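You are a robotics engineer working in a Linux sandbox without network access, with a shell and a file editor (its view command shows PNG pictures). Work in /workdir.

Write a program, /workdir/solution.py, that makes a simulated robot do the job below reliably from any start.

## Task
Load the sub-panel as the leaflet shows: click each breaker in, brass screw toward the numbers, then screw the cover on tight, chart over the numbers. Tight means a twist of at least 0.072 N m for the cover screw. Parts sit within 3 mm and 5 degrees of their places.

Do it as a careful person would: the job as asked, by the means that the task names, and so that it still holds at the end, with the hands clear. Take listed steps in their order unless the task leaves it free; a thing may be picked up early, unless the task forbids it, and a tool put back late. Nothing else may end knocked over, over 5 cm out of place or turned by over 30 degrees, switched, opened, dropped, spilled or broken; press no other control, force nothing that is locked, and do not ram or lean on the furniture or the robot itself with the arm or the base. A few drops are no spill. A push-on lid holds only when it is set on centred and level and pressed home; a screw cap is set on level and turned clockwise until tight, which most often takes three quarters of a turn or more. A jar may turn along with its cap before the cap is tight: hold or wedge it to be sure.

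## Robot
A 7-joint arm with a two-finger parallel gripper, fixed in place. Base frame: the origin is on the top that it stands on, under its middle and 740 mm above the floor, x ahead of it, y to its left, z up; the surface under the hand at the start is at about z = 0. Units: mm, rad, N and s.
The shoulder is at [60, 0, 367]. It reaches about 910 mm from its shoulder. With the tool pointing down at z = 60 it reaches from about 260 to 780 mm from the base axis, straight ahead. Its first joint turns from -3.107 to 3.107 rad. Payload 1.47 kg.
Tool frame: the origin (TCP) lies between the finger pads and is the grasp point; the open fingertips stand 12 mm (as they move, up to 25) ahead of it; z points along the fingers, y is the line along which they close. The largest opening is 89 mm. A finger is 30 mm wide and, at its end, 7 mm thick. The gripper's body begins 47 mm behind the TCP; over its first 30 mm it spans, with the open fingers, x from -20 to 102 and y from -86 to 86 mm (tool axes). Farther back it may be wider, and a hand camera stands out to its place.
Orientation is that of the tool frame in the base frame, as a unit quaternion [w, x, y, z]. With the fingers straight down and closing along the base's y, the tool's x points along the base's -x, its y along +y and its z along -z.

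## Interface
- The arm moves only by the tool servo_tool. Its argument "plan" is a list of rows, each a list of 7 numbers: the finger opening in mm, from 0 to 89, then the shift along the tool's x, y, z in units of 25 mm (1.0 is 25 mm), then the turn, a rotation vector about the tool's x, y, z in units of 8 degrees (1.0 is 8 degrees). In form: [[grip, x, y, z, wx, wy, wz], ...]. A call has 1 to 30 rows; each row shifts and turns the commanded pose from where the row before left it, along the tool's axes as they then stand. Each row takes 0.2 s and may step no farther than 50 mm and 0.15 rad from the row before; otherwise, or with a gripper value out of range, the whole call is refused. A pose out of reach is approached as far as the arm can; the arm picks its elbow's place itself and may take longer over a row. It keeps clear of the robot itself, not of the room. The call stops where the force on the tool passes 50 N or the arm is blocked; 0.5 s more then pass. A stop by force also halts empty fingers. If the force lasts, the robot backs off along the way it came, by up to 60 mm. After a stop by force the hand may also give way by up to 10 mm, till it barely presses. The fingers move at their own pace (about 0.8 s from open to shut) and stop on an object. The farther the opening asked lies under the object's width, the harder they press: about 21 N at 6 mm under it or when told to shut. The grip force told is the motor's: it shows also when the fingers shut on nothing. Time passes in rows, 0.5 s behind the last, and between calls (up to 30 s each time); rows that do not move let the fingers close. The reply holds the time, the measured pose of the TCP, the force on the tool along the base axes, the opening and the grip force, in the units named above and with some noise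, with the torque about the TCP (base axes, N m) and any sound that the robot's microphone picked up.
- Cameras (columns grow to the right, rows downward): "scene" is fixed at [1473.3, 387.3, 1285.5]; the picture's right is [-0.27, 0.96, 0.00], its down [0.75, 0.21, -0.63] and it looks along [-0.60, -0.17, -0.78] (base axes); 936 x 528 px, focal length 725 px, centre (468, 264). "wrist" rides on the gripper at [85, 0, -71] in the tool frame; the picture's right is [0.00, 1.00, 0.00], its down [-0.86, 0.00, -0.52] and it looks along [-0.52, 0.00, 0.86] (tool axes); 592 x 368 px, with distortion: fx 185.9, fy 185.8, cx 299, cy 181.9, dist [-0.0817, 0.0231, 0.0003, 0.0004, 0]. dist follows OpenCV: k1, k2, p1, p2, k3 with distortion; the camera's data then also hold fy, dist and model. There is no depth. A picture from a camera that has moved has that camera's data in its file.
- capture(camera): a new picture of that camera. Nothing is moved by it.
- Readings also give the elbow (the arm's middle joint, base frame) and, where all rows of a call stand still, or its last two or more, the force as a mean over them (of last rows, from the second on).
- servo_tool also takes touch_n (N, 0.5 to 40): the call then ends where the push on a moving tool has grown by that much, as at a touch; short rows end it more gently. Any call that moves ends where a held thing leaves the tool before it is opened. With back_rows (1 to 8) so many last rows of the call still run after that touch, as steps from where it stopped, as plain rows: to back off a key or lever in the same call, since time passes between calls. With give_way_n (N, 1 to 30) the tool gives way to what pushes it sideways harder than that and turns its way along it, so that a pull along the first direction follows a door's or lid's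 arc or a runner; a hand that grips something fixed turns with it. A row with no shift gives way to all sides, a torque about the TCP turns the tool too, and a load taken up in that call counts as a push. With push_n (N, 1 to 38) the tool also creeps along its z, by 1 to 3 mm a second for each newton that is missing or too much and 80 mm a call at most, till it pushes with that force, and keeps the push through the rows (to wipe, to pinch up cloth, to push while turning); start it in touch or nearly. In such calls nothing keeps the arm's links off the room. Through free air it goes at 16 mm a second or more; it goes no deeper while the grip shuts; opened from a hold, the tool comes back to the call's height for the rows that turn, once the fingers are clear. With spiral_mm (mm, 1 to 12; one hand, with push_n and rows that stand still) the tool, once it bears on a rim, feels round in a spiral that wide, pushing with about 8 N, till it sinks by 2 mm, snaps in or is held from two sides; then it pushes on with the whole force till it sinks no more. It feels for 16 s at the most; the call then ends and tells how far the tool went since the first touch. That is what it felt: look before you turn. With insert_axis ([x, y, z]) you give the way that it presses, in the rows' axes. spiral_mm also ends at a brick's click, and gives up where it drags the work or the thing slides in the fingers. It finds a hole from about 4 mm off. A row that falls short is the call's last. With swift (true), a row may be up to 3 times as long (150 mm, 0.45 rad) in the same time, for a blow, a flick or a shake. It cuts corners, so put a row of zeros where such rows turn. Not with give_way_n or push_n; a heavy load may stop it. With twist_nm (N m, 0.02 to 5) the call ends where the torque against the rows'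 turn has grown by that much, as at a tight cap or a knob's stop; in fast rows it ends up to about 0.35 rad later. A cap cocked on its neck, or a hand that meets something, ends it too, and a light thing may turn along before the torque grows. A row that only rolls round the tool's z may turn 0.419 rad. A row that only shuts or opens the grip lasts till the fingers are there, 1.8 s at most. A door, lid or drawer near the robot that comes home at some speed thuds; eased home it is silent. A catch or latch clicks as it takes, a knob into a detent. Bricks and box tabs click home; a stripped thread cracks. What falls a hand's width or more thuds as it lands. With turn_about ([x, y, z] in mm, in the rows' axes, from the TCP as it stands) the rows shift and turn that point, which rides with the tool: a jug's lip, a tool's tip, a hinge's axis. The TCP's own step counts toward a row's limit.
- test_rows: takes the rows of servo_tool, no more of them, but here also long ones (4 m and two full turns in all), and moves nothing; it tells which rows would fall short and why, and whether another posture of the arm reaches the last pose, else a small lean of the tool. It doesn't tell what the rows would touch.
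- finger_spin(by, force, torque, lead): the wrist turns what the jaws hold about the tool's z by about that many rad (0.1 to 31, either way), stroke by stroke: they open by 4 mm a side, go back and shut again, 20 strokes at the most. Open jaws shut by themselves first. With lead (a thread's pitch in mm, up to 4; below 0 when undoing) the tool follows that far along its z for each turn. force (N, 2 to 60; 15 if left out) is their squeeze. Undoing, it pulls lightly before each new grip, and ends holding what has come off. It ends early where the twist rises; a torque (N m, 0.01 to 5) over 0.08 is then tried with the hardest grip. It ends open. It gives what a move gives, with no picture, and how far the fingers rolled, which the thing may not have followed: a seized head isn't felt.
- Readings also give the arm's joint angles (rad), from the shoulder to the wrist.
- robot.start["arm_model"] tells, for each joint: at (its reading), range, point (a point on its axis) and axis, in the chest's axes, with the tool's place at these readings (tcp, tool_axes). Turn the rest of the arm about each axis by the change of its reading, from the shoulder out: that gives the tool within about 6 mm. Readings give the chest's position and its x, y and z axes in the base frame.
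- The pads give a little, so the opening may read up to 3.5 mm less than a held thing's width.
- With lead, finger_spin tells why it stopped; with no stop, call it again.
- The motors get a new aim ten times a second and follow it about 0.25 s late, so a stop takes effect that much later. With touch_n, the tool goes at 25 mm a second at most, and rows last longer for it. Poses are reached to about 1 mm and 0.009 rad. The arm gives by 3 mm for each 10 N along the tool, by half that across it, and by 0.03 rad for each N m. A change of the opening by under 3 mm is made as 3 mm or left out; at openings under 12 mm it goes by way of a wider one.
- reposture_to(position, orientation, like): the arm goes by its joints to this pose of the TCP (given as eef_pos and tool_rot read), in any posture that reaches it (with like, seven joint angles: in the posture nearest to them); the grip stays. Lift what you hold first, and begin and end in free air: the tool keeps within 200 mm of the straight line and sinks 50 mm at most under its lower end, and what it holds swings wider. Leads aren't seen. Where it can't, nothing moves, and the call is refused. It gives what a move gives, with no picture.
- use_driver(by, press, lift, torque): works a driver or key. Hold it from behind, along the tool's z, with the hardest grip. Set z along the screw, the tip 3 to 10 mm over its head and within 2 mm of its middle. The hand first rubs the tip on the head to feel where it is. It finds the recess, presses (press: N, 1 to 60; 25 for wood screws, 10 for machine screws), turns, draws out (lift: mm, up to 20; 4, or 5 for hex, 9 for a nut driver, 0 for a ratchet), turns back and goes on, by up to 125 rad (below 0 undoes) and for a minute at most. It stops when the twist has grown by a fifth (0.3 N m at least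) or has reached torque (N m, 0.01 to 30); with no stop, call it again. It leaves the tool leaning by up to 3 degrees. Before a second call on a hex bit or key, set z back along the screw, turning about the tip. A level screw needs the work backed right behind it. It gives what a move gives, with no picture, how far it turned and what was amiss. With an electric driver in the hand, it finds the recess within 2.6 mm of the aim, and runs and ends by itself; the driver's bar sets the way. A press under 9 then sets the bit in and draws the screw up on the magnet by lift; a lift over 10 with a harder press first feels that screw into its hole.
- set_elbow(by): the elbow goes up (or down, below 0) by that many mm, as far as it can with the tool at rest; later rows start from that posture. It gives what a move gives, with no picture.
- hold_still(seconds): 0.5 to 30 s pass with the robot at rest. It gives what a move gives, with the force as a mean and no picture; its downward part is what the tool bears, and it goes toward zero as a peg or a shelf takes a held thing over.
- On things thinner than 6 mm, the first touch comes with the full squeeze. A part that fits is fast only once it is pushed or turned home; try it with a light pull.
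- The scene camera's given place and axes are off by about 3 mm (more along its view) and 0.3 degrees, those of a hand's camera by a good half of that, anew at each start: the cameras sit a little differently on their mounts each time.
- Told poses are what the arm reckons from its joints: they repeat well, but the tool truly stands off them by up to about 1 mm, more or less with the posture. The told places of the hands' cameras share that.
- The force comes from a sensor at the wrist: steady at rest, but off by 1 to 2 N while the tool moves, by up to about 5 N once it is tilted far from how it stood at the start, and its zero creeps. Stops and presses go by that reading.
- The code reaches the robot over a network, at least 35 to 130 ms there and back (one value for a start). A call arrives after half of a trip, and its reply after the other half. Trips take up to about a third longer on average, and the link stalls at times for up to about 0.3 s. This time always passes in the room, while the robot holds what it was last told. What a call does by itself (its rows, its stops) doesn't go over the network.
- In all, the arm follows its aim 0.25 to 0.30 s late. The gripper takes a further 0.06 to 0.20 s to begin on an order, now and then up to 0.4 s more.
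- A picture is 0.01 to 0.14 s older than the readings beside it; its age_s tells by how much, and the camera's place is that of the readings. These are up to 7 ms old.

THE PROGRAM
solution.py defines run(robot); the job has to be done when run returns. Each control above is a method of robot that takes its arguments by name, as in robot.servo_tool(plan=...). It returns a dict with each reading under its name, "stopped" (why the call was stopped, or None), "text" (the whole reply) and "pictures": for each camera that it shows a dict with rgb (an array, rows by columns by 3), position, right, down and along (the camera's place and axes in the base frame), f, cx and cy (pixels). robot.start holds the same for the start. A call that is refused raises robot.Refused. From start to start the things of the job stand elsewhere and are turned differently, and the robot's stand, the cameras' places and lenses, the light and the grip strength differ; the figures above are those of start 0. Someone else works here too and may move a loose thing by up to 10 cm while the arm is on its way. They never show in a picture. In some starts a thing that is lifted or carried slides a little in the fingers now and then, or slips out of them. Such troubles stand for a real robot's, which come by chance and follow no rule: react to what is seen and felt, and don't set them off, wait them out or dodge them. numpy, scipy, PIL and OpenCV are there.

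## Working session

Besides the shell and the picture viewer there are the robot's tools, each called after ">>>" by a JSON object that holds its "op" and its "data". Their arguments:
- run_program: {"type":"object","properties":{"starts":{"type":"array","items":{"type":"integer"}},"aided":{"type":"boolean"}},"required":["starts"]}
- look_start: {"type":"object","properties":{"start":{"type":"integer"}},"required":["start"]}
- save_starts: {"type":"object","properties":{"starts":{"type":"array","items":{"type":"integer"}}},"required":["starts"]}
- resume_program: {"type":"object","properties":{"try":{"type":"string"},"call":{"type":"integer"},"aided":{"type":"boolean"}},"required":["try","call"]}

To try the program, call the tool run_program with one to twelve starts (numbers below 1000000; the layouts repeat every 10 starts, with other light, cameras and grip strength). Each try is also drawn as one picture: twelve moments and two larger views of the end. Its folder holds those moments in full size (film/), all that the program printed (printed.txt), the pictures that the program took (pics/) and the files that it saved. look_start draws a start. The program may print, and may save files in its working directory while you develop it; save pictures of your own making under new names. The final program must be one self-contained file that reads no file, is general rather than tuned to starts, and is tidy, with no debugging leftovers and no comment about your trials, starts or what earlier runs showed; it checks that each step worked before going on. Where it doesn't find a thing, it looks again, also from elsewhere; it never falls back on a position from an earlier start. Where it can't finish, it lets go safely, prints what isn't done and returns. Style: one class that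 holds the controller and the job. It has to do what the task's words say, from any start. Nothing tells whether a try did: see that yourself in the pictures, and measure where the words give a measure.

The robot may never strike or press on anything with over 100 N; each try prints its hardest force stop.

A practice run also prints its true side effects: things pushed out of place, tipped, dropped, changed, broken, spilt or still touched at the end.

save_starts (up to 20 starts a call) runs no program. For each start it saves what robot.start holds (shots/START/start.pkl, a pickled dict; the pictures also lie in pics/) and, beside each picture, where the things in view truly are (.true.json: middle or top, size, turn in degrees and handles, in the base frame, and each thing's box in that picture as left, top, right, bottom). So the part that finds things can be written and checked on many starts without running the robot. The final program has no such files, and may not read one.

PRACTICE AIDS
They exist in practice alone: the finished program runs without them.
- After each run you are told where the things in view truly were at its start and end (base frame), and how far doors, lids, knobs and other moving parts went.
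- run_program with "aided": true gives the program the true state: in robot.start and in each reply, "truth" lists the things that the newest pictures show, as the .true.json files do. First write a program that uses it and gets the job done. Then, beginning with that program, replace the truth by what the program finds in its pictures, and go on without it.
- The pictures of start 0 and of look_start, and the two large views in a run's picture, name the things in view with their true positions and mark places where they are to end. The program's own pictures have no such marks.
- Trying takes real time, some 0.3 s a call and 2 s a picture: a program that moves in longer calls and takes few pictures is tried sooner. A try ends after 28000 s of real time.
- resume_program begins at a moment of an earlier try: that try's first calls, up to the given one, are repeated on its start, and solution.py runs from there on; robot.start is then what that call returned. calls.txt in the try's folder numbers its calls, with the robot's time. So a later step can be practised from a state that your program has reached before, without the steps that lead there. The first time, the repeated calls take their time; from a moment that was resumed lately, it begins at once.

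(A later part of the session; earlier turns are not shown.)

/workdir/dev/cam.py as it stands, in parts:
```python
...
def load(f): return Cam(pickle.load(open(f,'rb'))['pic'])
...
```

```bash
cd /workdir; ls; cat src/a_head.py
```

```text
dev
pics
runs
shots
solution.py
src
start0
v
"""Loads the sub-panel: clicks the breakers in, lays the cover on and screws it tight.

Lengths are in mm and angles in rad. A pose is a 4 x 4 matrix in the base frame; a box is a row
(x0, x1, y0, y1, z0, z1) in the frame of the thing that it belongs to.
"""
from itertools import product
from types import SimpleNamespace

import cv2
import numpy as np
from scipy.spatial.transform import Rotation

X, Y, Z = np.eye(3)
DEG = np.pi / 180

# The robot: its first joint's axis, the camera in the tool frame, and its own stand.
BASE = np.array([60.0, 0, 0])
EYE = np.array([85.0, 0, -71])
STAND = [(-137, 140, -132, 218, 68, 102), (-100, 100, -100, 100, 0, 68),
         (5, 118, -58, 58, 100, 420), (-150, -60, 120, 210, 100, 1200)]

# Panel frame: x from slot 1 to slot 10, the numbers on the -y side, z up from the table.
ORDER = "red yellow yellow blue red blue yellow blue red blue".split()
SLOTS = (np.arange(10) - 4.5) * 25.6
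FLOOR, RIM, LUG = 16.5, 66.0, 93.3
PANEL = [(-165, 165, -105, -103, 0, RIM), (-165, 165, 103, 105, 0, RIM),
         (-165, -163, -105, 105, 0, RIM), (163, 165, -105, 105, 0, RIM)]

# Breaker frame: as the panel's when seated, from the middle of its foot. Body, head, toggle.
BREAKER = [(-12.5, 12.5, -37.5, 37.5, 0, 46.5), (-12.5, 12.5, -21.25, 21.25, 46.5, 63.5),
           (-4.5, 4.5, 2.5, 11.5, 63.5, 73)]

# Cover frame: as the panel's when screwed on, from the middle of its upper face.
KNOB = 149.0
COVER = [(-168, 168, -108, 108, -2, 0), (-160, -138, -11, 11, 0, 24), (138, 160, -11, 11, 0, 24)]

# Leaflet frame: x along the board, which leans back toward +y.
LEAFLET = [(-212, 212, -98 + 0.58 * z, 98, z, z + 27) for z in range(0, 265, 27)]


def unit(vector):
    return np.asarray(vector, float) / np.linalg.norm(vector, axis=-1, keepdims=True)


def shift(*offset):
    pose = np.eye(4)
    pose[:3, 3] = np.ravel(offset)
    return pose


def turn(rotation_vector):
    pose = np.eye(4)
    pose[:3, :3] = Rotation.from_rotvec(rotation_vector).as_matrix()
    return pose


def flat(position, heading):
    """A pose with z up and x toward the heading."""
    return shift(position) @ turn(Z * heading)


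def downward(position, heading, lean=0.0):
    """A tool pose: camera toward the heading, fingers down and leaning toward that side."""
    return flat(position, heading) @ turn(X * np.pi) @ turn(Y * lean)


def carry(pose, points):
    """Points given in the frame of a pose (or of each of many poses), in the outer frame."""
    points = np.asarray(points, float)
    origin = pose[..., :3, 3] if points.ndim == 1 else pose[..., None, :3, 3]
    return points @ np.swapaxes(pose[..., :3, :3], -1, -2) + origin


def inverse(pose):
    return np.linalg.inv(pose)


def bearing(vector):
    return np.arctan2(np.asarray(vector)[..., 1], np.asarray(vector)[..., 0])


def angle_between(first, second):
    return Rotation.from_matrix(first[:3, :3].T @ second[:3, :3]).magnitude()


def fingertip(opening):
    """How far the fingertips stand ahead of the TCP."""
    return float(np.interp(opening, [0, 8, 20, 30, 45, 60, 75, 89],
                           [24.2, 25, 25.3, 24.9, 23.8, 21.3, 17.2, 12.2]))


def finger_balls(opening):
    """Balls (x, y, z, radius) that fill the finger on the tool's +y side; the blade comes first."""
    y, z = opening / 2, fingertip(opening)
    blade = [(x, y + 3.5, z - back, 3.5) for back in (3.5, 14, 26) for x in (-11.5, 0, 11.5)]
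    links = [(x, y + out, z - back, 9) for out, back in ((11, 45), (25, 61)) for x in (-6, 6)]
    return np.array(blade + links + [(0, 45 + 0.33 * opening, -48 - 0.25 * opening, 12)])


def hand_balls(opening):
    """Balls that fill the whole hand; the first 18 are the two blades."""
    left = finger_balls(opening)
    right = left * [1, -1, 1, 1]
    body = [(0, -30, -67, 21), (0, 0, -67, 21), (0, 30, -67, 21), (0, -15, -105, 37),
            (0, 15, -105, 37), (0, 0, -140, 44), (92, 0, -82, 19), (68, 0, -106, 9),
            (48, 0, -126, 9), (-42, 0, -106, 19), (-42, 0, -124, 19), (0, 0, -180, 46),
            (0, 0, -215, 46), (0, 0, -247, 50)]
    return np.vstack([left[:9], right[:9], left[9:], right[9:], body])


def box_balls(boxes, radius):
    """Balls that roughly fill the boxes."""
    balls = []
    for box in np.reshape(boxes, (-1, 3, 2)):
        inset = np.minimum(radius, (box[:, 1] - box[:, 0]) / 2)
        steps = [np.linspace(low + d, high - d, int(np.ceil((high - low) / (2 * radius))))
                 for (low, high), d in zip(box, inset)]
        balls += [(*point, inset.min()) for point in product(*steps)]
    return np.array(balls)


class Setback(Exception):
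    """A step did not work."""


class SubPanelJob:
    """The controller and the job."""

    def __init__(self, robot):
        self.robot = robot
        start = robot.start
        model = start["arm_model"]
        chest = shift(start["chest position"])
        chest[:3, :3] = np.transpose(start["chest axes"])
        tool = shift(model["tcp"])
        tool[:3, :3] = Rotation.from_matrix(np.transpose(model["tool_axes"])).as_matrix()
        self.home = SimpleNamespace(
            joints=np.array(model["at"]), points=carry(chest, model["point"]),
            axes=unit(np.array(model["axis"]) @ chest[:3, :3].T), tool=chest @ tool)
        self.limits = np.array(model["range"]) + [0.1, -0.1]
        self.limits[1, 0] = -0.4
        self.note(start)
        self.aim = self.pose.copy()
        self.grip = float(start["opening"])
        self.load = np.zeros((0, 4))
        self.mount = np.eye(4)
        self.white = None
        self.wood = None
        self.panel = self.cover = self.leaflet = self.driver = None
        self.breakers = []
        self.filled = 0
```

```bash
cd /workdir; cat src/b_motion.py; cat dev/collect.py; cat dev/cam.py
```

```text
    # ------------------------------------------------------------------ kinematics and clearance

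    def forward(self, joints):
        """Tool poses, joint points and joint axes for many postures."""
        count = len(joints)
        rotation, offset = np.tile(np.eye(3), (count, 1, 1)), np.zeros((count, 3))
        points, axes = np.zeros((count, 7, 3)), np.zeros((count, 7, 3))
        change = (joints - self.home.joints)[:, :, None, None]
        for i, (point, axis) in enumerate(zip(self.home.points, self.home.axes)):
            points[:, i], axes[:, i] = rotation @ point + offset, rotation @ axis
            cross = np.cross(np.eye(3), axis)
            rotation = rotation @ (np.eye(3) + np.sin(change[:, i]) * cross
                                   + (1 - np.cos(change[:, i])) * (cross @ cross))
            offset = points[:, i] - rotation @ point
        moved = np.tile(np.eye(4), (count, 1, 1))
        moved[:, :3, :3], moved[:, :3, 3] = rotation, offset
        return moved @ self.home.tool, points, axes

    def solve(self, poses, seeds, wrap=False):
        """Postures near the seeds that reach the poses with the elbow high, and which ones do."""
        joints = np.array(seeds, float)
        miss = np.ones(len(joints))
        todo = np.arange(len(joints))
        for _ in range(45):
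            tool, points, axes = self.forward(joints[todo])
            slant = poses[todo, :3, :3] @ np.swapaxes(tool[:, :3, :3], 1, 2)
            error = np.hstack([(poses[todo, :3, 3] - tool[:, :3, 3]) / 300,
                               Rotation.from_matrix(slant).as_rotvec()])
            miss[todo] = np.linalg.norm(error, axis=1)
            effect = np.concatenate([np.cross(axes, tool[:, None, :3, 3] - points) / 300, axes], 2)
            pull = (effect @ error[..., None])[..., 0]
            pull[:, 2] -= 2e-4 * joints[todo, 2]
            pinned = ((joints[todo] <= self.limits[:, 0]) & (pull < 0)
                      | (joints[todo] >= self.limits[:, 1]) & (pull > 0))
            damping = (2e-4 + 0.02 * miss[todo, None] ** 2 + 1e3 * pinned) + 2e-4 * np.eye(7)[2]
            normal = effect @ np.swapaxes(effect, 1, 2) + damping[..., None] * np.eye(7)
            step = np.linalg.solve(normal, pull[..., None])[..., 0]
            size = np.abs(step).max(axis=1)
            moved = joints[todo] + step * np.minimum(1, 0.5 / (size + 1e-9))[:, None]
            if wrap:
                moved[:, 6] = (moved[:, 6] + np.pi) % (2 * np.pi) - np.pi
            joints[todo] = np.clip(moved, *self.limits.T)
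            todo = todo[size > 2e-3]
            if not len(todo):
                break
        return joints, miss < 3e-3

    def strain(self, joints):
        """How awkward postures are: elbow aside, wrist flipped or straight, a joint near its stop."""
        room = np.minimum(joints - self.limits[:, 0], self.limits[:, 1] - joints)
        straight = np.exp(-(joints[:, 5] / 0.3) ** 2) * (0.4 + np.abs(joints[:, 4]))
        return (1.5 * np.abs(joints[:, 2]) + 0.5 * np.clip(np.abs(joints[:, 4]) - 1.6, 0, None)
                + straight + 3 * np.clip(0.25 - room, 0, None).sum(axis=1))

    def postures(self, poses, near=None):
        """The best posture for each pose and its cost, which is infinite where there is none."""
        poses = np.reshape(poses, (-1, 4, 4))
        near = self.joints if near is None else near
        wrists = [(0, 1.0), (1.5, 1.1), (-1.5, 1.1), (0, -0.6), (2.8, 0.6), (-2.8, 0.6)]
        goals = np.repeat(poses, len(wrists), axis=0)
        seeds = np.tile([(0, 0.5, 0, 1.9, roll, bend, 0) for roll, bend in wrists], (len(poses), 1))
        seeds[:, 0] = bearing(carry(goals, -247 * Z) - BASE)
        left = np.swapaxes(self.forward(seeds)[0], 1, 2)[:, :3, :3] @ goals[:, :3, :3]
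        seeds[:, 6] = np.arctan2(left[:, 1, 0] - left[:, 0, 1], left[:, 0, 0] + left[:, 1, 1])
        joints, reached = self.solve(goals, seeds, wrap=True)
        cost = self.strain(joints) + 0.15 * np.abs(joints - near).sum(axis=1)
        cost[~reached | (self.arm_room(joints) < 5)] = np.inf
        best = np.arange(len(poses)) * len(wrists) + cost.reshape(len(poses), -1).argmin(axis=1)
        return joints[best], cost[best]

    def obstacles(self, without=()):
        """Everything known to stand in the room, as (pose, boxes)."""
        things = [self.panel, self.leaflet, self.cover, self.driver, *self.breakers]
        return [(np.eye(4), STAND)] + [(thing.pose, thing.boxes) for thing in things
                                       if thing and not any(thing is other for other in without)]

    def distance(self, points, without=()):
        """How far the points are from the nearest obstacle, the table aside."""
        least = np.full(points.shape[:-1], np.inf)
        for pose, boxes in self.obstacles(without):
            local = (points - pose[:3, 3]) @ pose[:3, :3]
            for box in np.reshape(boxes, (-1, 3, 2)):
                outside = np.maximum(np.maximum(box[:, 0] - local, local - box[:, 1]), 0)
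                least = np.minimum(least, np.einsum("...i,...i", outside, outside))
        return np.sqrt(least)

    def hand_room(self, poses, opening, without=(), load=None):
        """The least gap round the hand and its load. Only blades and load may near the table."""
        hand = hand_balls(opening)
        balls = hand if load is None else np.vstack([hand, load])
        centres = carry(np.reshape(poses, (-1, 4, 4)), balls[:, :3])
        gaps = self.distance(centres, without) - balls[:, 3]
        above = centres[:, 18:len(hand), 2] - hand[18:, 3]
        return np.minimum(gaps.min(axis=1), above.min(axis=1))

    def arm_room(self, joints):
        """The least gap round the wrist and the forearm."""
        _, points, axes = self.forward(joints)
        centres = points[:, 4, None] - np.array([0, 70, 140, 210, 280])[:, None] * axes[:, 4, None]
        gaps = np.minimum(self.distance(centres), centres[..., 2]) - [58, 50, 46, 46, 50]
        return gaps.min(axis=1)

    # ------------------------------------------------------------------------------------ motion

    def note(self, reply):
        self.reply = reply
        self.pose = shift(reply["eef_pos"])
        self.pose[:3, :3] = Rotation.from_quat(np.roll(reply["tool_rot"], -1)).as_matrix()
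        self.joints = np.array(reply["joint angles"], float)
        self.opening = float(reply["opening"])
        return reply

    def rows(self, start, goal, step, swing):
        """Even rows along the straight way from one pose to another."""
        way = goal[:3, 3] - start[:3, 3]
        spin = Rotation.from_matrix(start[:3, :3].T @ goal[:3, :3]).as_rotvec()
        count = int(np.ceil(max(np.linalg.norm(way) / step, np.linalg.norm(spin) / swing, 1)))
        return [[self.grip, *(way @ (start @ turn(spin * i / count))[:3, :3] / count / 25).tolist(),
                 *(spin / count / (8 * DEG)).tolist()] for i in range(count)]

    def move(self, *goals, step=40.0, swing=0.13, touch=None):
        """Goes straight through the goals. With touch, tells whether a touch ended the move."""
        start, plan = self.aim, []
        for before, goal in zip((start, *goals), goals):
            plan += self.rows(before, goal, step, swing)
        options = {"touch_n": touch} if touch else {}
        for first in range(0, len(plan), 30):
            reply = self.note(self.robot.servo_tool(plan=plan[first:first + 30], **options))
            if reply["stopped"]:
                self.aim = self.pose.copy()
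                if touch and "as much as was asked" in reply["stopped"]:
                    return True
                raise Setback(f"the arm was stopped: {reply['stopped']}")
        self.aim = goals[-1].copy()
        if np.linalg.norm(self.pose[:3, 3] - self.aim[:3, 3]) > 3:
            self.rest()
            if np.linalg.norm(self.pose[:3, 3] - self.aim[:3, 3]) > 8:
                self.aim = self.pose.copy()
                raise Setback("the arm fell short")
        return False

    def settle(self, goal, within=0.45, step=40.0):
        """Moves to the goal and takes out what the readings show to be left."""
        self.move(goal, step=step)
        for _ in range(4):
            if (np.linalg.norm(self.pose[:3, 3] - goal[:3, 3]) < within
                    and angle_between(self.pose, goal) < 0.007):
                break
            self.aim = self.pose.copy()
            self.move(goal)

    def rest(self, seconds=0.5):
        """Stands still; gives the mean force on the tool."""
        return np.array(self.note(self.robot.hold_still(seconds=seconds))["mean force"])

        self.grip = float(opening)
        self.note(self.robot.servo_tool(plan=[[self.grip, 0, 0, 0, 0, 0, 0]]))

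    def press(self, force, axis=Z, rows=4, **options):
        """Pushes along an axis of the tool with that force."""
        reply = self.note(self.robot.servo_tool(
            plan=[[self.grip, 0, 0, 0, 0, 0, 0]] * rows, push_n=float(force),
            insert_axis=unit(axis).tolist(), **options))
        self.aim = self.pose.copy()
        if not reply["stopped"]:
            self.aim = self.pose @ shift(unit(axis) * 0.3 * force)
        return reply

    def sweep(self, start, goal):
        """Postures along the straight way in joint space."""
        return np.linspace(start, goal, int(np.abs(goal - start).max() / 0.05) + 2)

    def route(self, goal, joints, without):
        """Heights to rise by before and to sink by after a free swing to the goal, and its ends."""
        rises = np.array([0.0, 40, 80, 130, 190, 260, 340])
        ends = []
        for pose, seed in ((self.pose, self.joints), (goal, joints)):
            raised = np.array([shift(Z * rise) @ pose for rise in rises])
            found, reached = self.solve(raised, np.tile(seed, (len(rises), 1)))
            found[0], reached[0] = seed, True
            room = self.hand_room(raised, self.grip, without, self.load)
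            reached &= np.logical_and.accumulate(room >= min(room[0], 6) - 1)
            ends.append([end for end, good in zip(zip(rises, found, room), reached) if good])
        for (rise, first, near), (sink, last, far) in sorted(
                product(*ends), key=lambda pair: pair[0][0] + pair[1][0]):
            way = self.sweep(first, last)
            tools = self.forward(way)[0]
            lowest = carry(tools, np.vstack([hand_balls(self.grip), self.load])[:, :3])[..., 2].min()
            if (lowest > 20 and self.hand_room(tools, self.grip, without, self.load).min() > 18
                    and self.arm_room(way).min() > 5):
                return rise, way, sink
        raise Setback("no free way there")

    def travel(self, goal, joints=None, without=()):
        """Takes the hand to a pose in free air, over whatever stands in between."""
        if joints is None:
            (joints,), (cost,) = self.postures(goal)
            if not np.isfinite(cost):
                raise Setback("a pose is out of reach")
        rise, way, sink = self.route(goal, joints, without)
        if rise:
            self.move(shift(Z * rise) @ self.aim)
        tools = self.forward(way)[0]
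        tools[-1] = shift(Z * sink) @ goal
        at = 0
        while at < len(way) - 1:
            end = len(way) - 1
            while end > at + 1 and np.abs(tools[at:end + 1, :3, 3] - np.linspace(
                    tools[at, :3, 3], tools[end, :3, 3], end + 1 - at)).max() > 45:
                end -= 1
            try:
                reply = self.note(self.robot.reposture_to(
                    position=tools[end, :3, 3].tolist(), like=way[end].tolist(),
                    orientation=np.roll(Rotation.from_matrix(tools[end, :3, :3]).as_quat(), 1).tolist()))
                self.aim = self.pose.copy() if reply["stopped"] else tools[end]
                if reply["stopped"]:
                    raise Setback(f"the arm was stopped: {reply['stopped']}")
            except self.robot.Refused:
                self.move(*tools[at + 1:end + 1])
            at = end
        if sink:
            self.move(goal)

import pickle
def run(robot):
    j=SubPanelJob(robot); T={}
    def snap(name,cam='wrist'):
        o=robot.capture(camera=cam)
        for t in o['truth']: T[(t['name'],tuple(t['centre']))]=t
        pickle.dump({'pic':dict(o['pictures'][cam]),'truth':o['truth'],'pose':j.pose,'opening':j.opening,'q':j.joints},open(name+'.pkl','wb'))
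    j.move(shift(Z*max(0,370-j.pose[2,3]))@j.aim)
    for i,(r,az,lean) in enumerate([(430,-75,12),(450,-40,12),(450,-5,12),(450,30,12),(600,28,32),(600,-10,32)]):
        j.travel(downward(BASE+[r*np.cos(az*DEG),r*np.sin(az*DEG),340],az*DEG,lean*DEG)); snap(f'sv{i}')
        if i==0: snap('scene','scene')
    def get(n): return [t for t in T.values() if n in t['name']]
    P=lambda t,z:flat([*t['centre'][:2],z],t['yaw']*DEG)
    j.panel=SimpleNamespace(pose=P(get('grey')[0],0),boxes=PANEL); j.leaflet=SimpleNamespace(pose=P(get('leaflet')[0],0),boxes=LEAFLET)
    j.cover=SimpleNamespace(pose=P(get('l cover')[0],18),boxes=COVER)
    def look(name,target,dist,heads,leans=(0,15,30,-20,45,60),opening=89):
        C=[]
        for h in heads:
            for l in leans:
                R=downward([0,0,0],h,l*DEG); d=R[:3,:3]@unit([-0.36,0,1]); C.append((shift(target-d*dist-R[:3,:3]@EYE)@R,abs(l-10)/30))
        Ts=np.array([c[0] for c in C]); q,c=j.postures(Ts); c=c+[x[1] for x in C]; c[j.hand_room(Ts,opening)<15]=np.inf; c[Ts[:,2,3]<105]=np.inf
        k=c.argmin()
        if not np.isfinite(c[k]): print('no view',name); return
        try:
            j.travel(Ts[k],q[k])
            if j.grip!=opening: j.set_grip(opening)
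            snap(name); print(name,'dq',np.abs(j.joints-q[k]).max().round(2),'t',j.reply['t'])
        except Setback as e: print(name,e)
    c=carry(j.panel.pose,[0,0,30]); az=bearing(c-BASE)
    for i,(dh,d) in enumerate([(-130,220),(-45,170),(45,260),(130,190)]): look(f'pan{i}',c,d,[az+dh*DEG],(0,))
    H=np.arange(0,360,30)*DEG
    look('cov0',carry(j.cover.pose,[0,0,0]),300,H); look('cov1',carry(j.cover.pose,[0,0,0]),220,H)
    look('drv0',np.array(get('driver')[0]['centre']),220,H)
    for i,t in enumerate(sorted(get('breaker'),key=lambda t:bearing(t['centre']))):
        if i%2==0 or t['tilt']<45: look(f'brk{i}',np.array(t['centre']),200,H)
    for i,t in enumerate(get('cover screw')): look(f'scr{i}',np.array(t['centre']),190,H,opening=24)
    pickle.dump(list(T.values()),open('truth.pkl','wb'))
import numpy as np, cv2, pickle
class Cam:
    def __init__(s,pic):
        s.rgb=np.asarray(pic['rgb']); s.p=np.array(pic['position'],float)
        M=np.array([pic['right'],pic['down'],pic['along']],float); U,_,V=np.linalg.svd(M); s.M=U@V
        s.K=np.array([[pic['f'],0,pic['cx']],[0,pic.get('fy',pic['f']),pic['cy']],[0,0,1]]); s.d=np.array(pic.get('dist',[0]*5),float)
    def proj(s,P):
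        Q=(np.asarray(P,float)-s.p)@s.M.T; x=Q[...,0]/Q[...,2]; y=Q[...,1]/Q[...,2]; r=x*x+y*y
        k1,k2,p1,p2,k3=s.d; g=1+r*(k1+r*(k2+r*k3))
        return np.stack([s.K[0,0]*(x*g+2*p1*x*y+p2*(r+2*x*x))+s.K[0,2],s.K[1,1]*(y*g+p1*(r+2*y*y)+2*p2*x*y)+s.K[1,2]],-1)
    def ray(s,uv):
        n=cv2.undistortPointsIter(np.array(uv,float).reshape(-1,1,2),s.K,s.d,None,None,(3,50,1e-9)).reshape(-1,2)
        v=np.c_[n,np.ones(len(n))]@s.M; return (v/np.linalg.norm(v,axis=1,keepdims=True)).squeeze()
    def ortho(s,o,ex,ey,xr,yr,res,grid=10):
        xs=np.arange(xr[0],xr[1],res); ys=np.arange(yr[1],yr[0],-res)
        P=np.asarray(o,float)+xs[None,:,None]*np.asarray(ex)+ys[:,None,None]*np.asarray(ey)
        uv=s.proj(P).astype(np.float32)
        im=cv2.remap(s.rgb[:,:,::-1].copy(),uv[...,0],uv[...,1],cv2.INTER_CUBIC)
        im=(255*(im/255.)**0.6).astype(np.uint8)
        if grid:
            for x in range(int(np.ceil(xr[0]/grid))*grid,int(xr[1]),grid):
                for y in range(int(np.ceil(yr[0]/grid))*grid,int(yr[1]),grid):
                    cv2.circle(im,(int(round((x-xr[0])/res)),int(round((yr[1]-y)/res))),1,(0,255,0) if x%50 or y%50 else (255,0,255),-1)
        return im
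def load(f): return Cam(pickle.load(open(f,'rb'))['pic'])
def tri(cs,uvs):
    A=np.zeros((3,3)); b=np.zeros(3)
    for c,uv in zip(cs,uvs):
        v=c.ray(uv); Q=np.eye(3)-np.outer(v,v); A+=Q; b+=Q@c.p
    P=np.linalg.solve(A,b); return P,[np.round(c.proj(P)-uv,2) for c,uv in zip(cs,uvs)]
def fr(yaw):
    a=np.radians(yaw); return np.array([np.cos(a),np.sin(a),0]),np.array([-np.sin(a),np.cos(a),0])
```

```bash
cd /workdir; cat dev/mont.py dev/crop.py; ls runs/018_start20; python3 -c "
import pickle
T=pickle.load(open('runs/018_start20/truth.pkl','rb'))
for t in T: print(t)
"
```

```text
import cv2,numpy as np,sys,glob
d=sys.argv[1]; out=sys.argv[2]; sc=float(sys.argv[3]); cols=int(sys.argv[4]); names=sys.argv[5:]
ims=[]
for n in names:
    fs=sorted(glob.glob(f'{d}/{n}.png'))
    for f in fs:
        im=cv2.resize(cv2.imread(f),None,fx=sc,fy=sc,interpolation=cv2.INTER_CUBIC)
        cv2.putText(im,f.split('/')[-1][:-4],(4,16),0,0.55,(0,255,0),1); ims.append(im)
h=max(i.shape[0] for i in ims); w=max(i.shape[1] for i in ims)
ims=[cv2.copyMakeBorder(i,0,h-i.shape[0],0,w-i.shape[1],0) for i in ims]
while len(ims)%cols: ims.append(np.zeros_like(ims[0]))
cv2.imwrite(out,np.vstack([np.hstack(ims[i:i+cols]) for i in range(0,len(ims),cols)]))
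import cv2,numpy as np,glob,pickle,sys
sys.path.insert(0,'dev')
from cam import *
d0,out,half,sc,cols=sys.argv[1],sys.argv[2],int(sys.argv[3]),float(sys.argv[4]),int(sys.argv[5]); ims=[]
for n in sys.argv[6:]:
  for f in sorted(glob.glob(f'{d0}/{n}.pkl')):
    d=pickle.load(open(f,'rb'))
    c=Cam(d['pic']); u,v=c.proj(d['p']+d['R'][:,2]*20).astype(int)
    im=cv2.copyMakeBorder(c.rgb[:,:,::-1],500,500,500,500,0)[v+500-half:v+500+half,u+500-half:u+500+half]
    im=cv2.resize(im,None,fx=sc,fy=sc,interpolation=cv2.INTER_CUBIC); im=(255*(im/255.)**0.7).astype(np.uint8)
    cv2.putText(im,f.split('/')[-1][:-4],(4,16),0,0.55,(0,255,0),1); ims.append(im)
while len(ims)%cols: ims.append(ims[0]*0)
cv2.imwrite(out,np.vstack([np.hstack(ims[i:i+cols]) for i in range(0,len(ims),cols)]))
brk0.pkl
brk2.pkl
brk3.pkl
brk4.pkl
brk6.pkl
brk8.pkl
calls.txt
cov0.pkl
cov1.pkl
drv0.pkl
film
film.png
pan0.pkl
pan1.pkl
pan2.pkl
pan3.pkl
pics
printed.txt
scene.pkl
scr0.pkl
scr1.pkl
solution.py
sv0.pkl
sv1.pkl
sv2.pkl
sv3.pkl
sv4.pkl
sv5.pkl
truth.pkl
{'name': 'grey sub-panel', 'centre': [605.0, 89.0, 33.0], 'size': [330.0, 210.0, 66.0], 'yaw': 45.0, 'tilt': 0, 'foot_top_z': [0.0, 66.0]}
{'name': 'sub-panel cover', 'centre': [741.0, 437.0, 29.0], 'size': [336.0, 216.0, 26.0], 'yaw': 119.0, 'tilt': 0, 'foot_top_z': [16.0, 42.0]}
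{'name': 'twenty amp breaker', 'centre': [294.0, -316.0, 12.0], 'size': [25.0, 75.0, 73.0], 'yaw': -46.0, 'tilt': 90, 'foot_top_z': [0.0, 25.0]}
{'name': 'ground fault breaker', 'centre': [362.0, -12.0, 12.0], 'size': [25.0, 75.0, 73.0], 'yaw': 56.0, 'tilt': 90, 'foot_top_z': [0.0, 25.0]}
{'name': 'ground fault breaker', 'centre': [339.0, 141.0, 12.0], 'size': [25.0, 75.0, 73.0], 'yaw': 40.0, 'tilt': 90, 'foot_top_z': [0.0, 25.0]}
{'name': 'fifteen amp breaker', 'centre': [460.0, 206.0, 12.0], 'size': [25.0, 75.0, 73.0], 'yaw': 157.0, 'tilt': 90, 'foot_top_z': [0.0, 25.0]}
{'name': 'twenty amp breaker', 'centre': [530.0, -163.0, 12.0], 'size': [25.0, 75.0, 73.0], 'yaw': 58.0, 'tilt': 90, 'foot_top_z': [0.0, 25.0]}
{'name': 'fifteen amp breaker', 'centre': [357.0, -209.0, 12.0], 'size': [25.0, 75.0, 73.0], 'yaw': -41.0, 'tilt': 90, 'foot_top_z': [0.0, 25.0]}
{'name': 'ground fault breaker', 'centre': [185.0, -74.0, 37.0], 'size': [25.0, 75.0, 73.0], 'yaw': -30.0, 'tilt': 0, 'foot_top_z': [0.0, 73.0]}
{'name': 'fifteen amp breaker', 'centre': [268.0, 62.0, 12.0], 'size': [25.0, 75.0, 73.0], 'yaw': 53.0, 'tilt': 90, 'foot_top_z': [0.0, 25.0]}
{'name': 'twenty amp breaker', 'centre': [463.0, -264.0, 12.0], 'size': [25.0, 75.0, 73.0], 'yaw': 166.0, 'tilt': 90, 'foot_top_z': [0.0, 25.0]}
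{'name': 'fifteen amp breaker', 'centre': [343.0, -111.0, 37.0], 'size': [25.0, 75.0, 73.0], 'yaw': 43.0, 'tilt': 0, 'foot_top_z': [0.0, 73.0]}
{'name': 'cover screw', 'centre': [436.0, -345.0, 4.0], 'size': [9.0, 9.0, 18.0], 'yaw': -75.0, 'tilt': 79, 'foot_top_z': [-3.0, 10.0]}
{'name': 'cross screwdriver', 'centre': [727.0, -30.0, 15.0], 'size': [204.0, 34.0, 31.0], 'yaw': 51.0, 'tilt': 0, 'foot_top_z': [0.0, 31.0], 'handles': [[692.0, -74.0, 15.0]]}
{'name': 'leaflet', 'centre': [277.0, 314.0, 133.0], 'size': [420.0, 193.0, 265.0], 'yaw': 43.0, 'tilt': 0, 'foot_top_z': [0.0, 265.0]}
{'name': 'cover screw', 'centre': [408.0, 82.0, 4.0], 'size': [9.0, 9.0, 18.0], 'yaw': 0.0, 'tilt': 79, 'foot_top_z': [-3.0, 10.0]}
```

```bash
cd /workdir; cat > dev/sheet.py <<'E'
import sys,pickle,numpy as np,cv2
def sheet(ims,cols,out,scale=1):
    h=max(i.shape[0] for i in ims); w=max(i.shape[1] for i in ims)
    rows=(len(ims)+cols-1)//cols; S=np.zeros((rows*h,cols*w,3),np.uint8)
    for k,i in enumerate(ims):
        if i.ndim==2: i=np.dstack([i]*3)
        S[k//cols*h:k//cols*h+i.shape[0],k%cols*w:k%cols*w+i.shape[1]]=i
    if scale!=1: S=cv2.resize(S,None,fx=scale,fy=scale,interpolation=cv2.INTER_CUBIC if scale>1 else cv2.INTER_AREA)
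    cv2.imwrite(out,S[...,::-1])
if __name__=='__main__':
    ims=[]
    for f in sys.argv[3:]:
        im=np.ascontiguousarray(pickle.load(open(f,'rb'))['pic']['rgb']); cv2.putText(im,f[-18:],(2,12),0,0.45,(255,0,255),1); ims.append(im)
    sheet(ims,int(sys.argv[2]),sys.argv[1])
E
python3 dev/sheet.py v/a.png 3 runs/018_start20/sv{0,1,2,3,4,5}.pkl runs/018_start20/pan{0,1,2}.pkl
```

```text
(no output)
```

View /workdir/v/a.png

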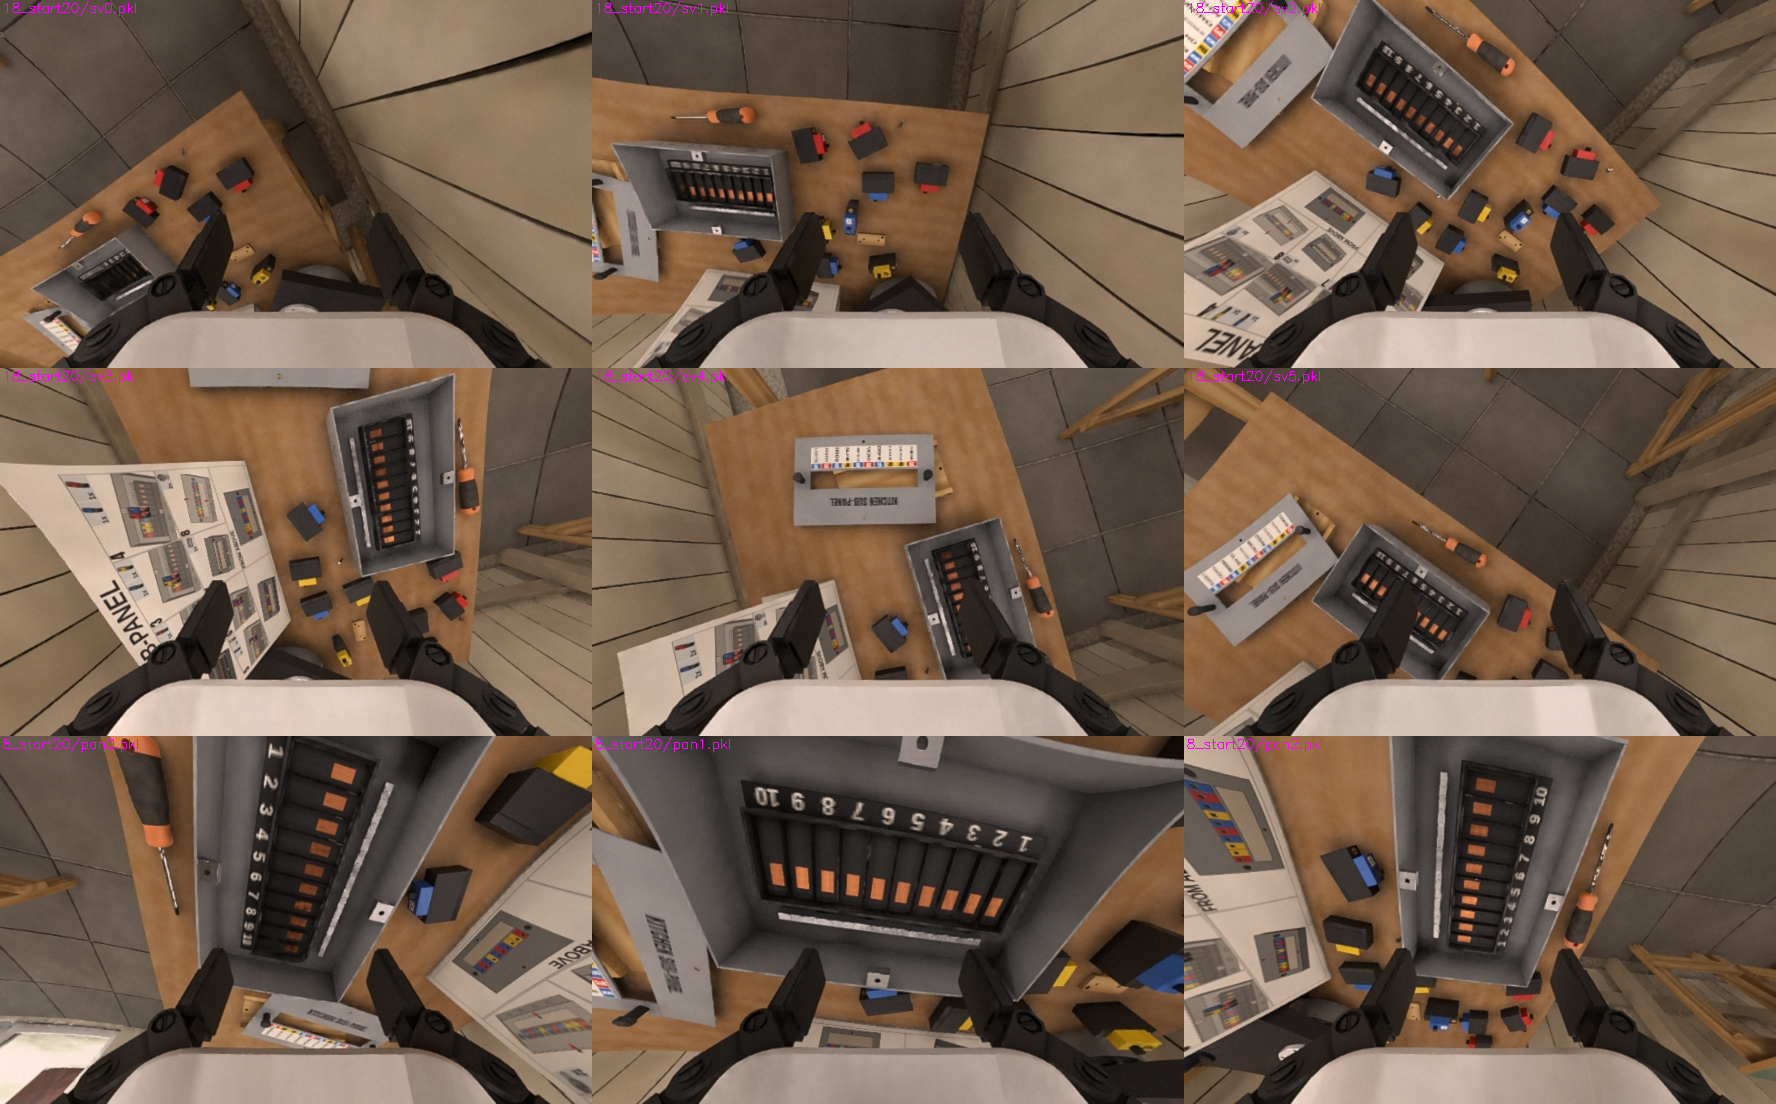

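```bash
cd /workdir; python3 dev/sheet.py v/a.png 3 runs/018_start2{1,2,3,4,5,6,7,8,9}/sv2.pkl; python3 dev/sheet.py v/b.png 3 runs/018_start2{1,2,3,4,5,6,7,8,9}/sv4.pkl
```

```text
(no output)
```

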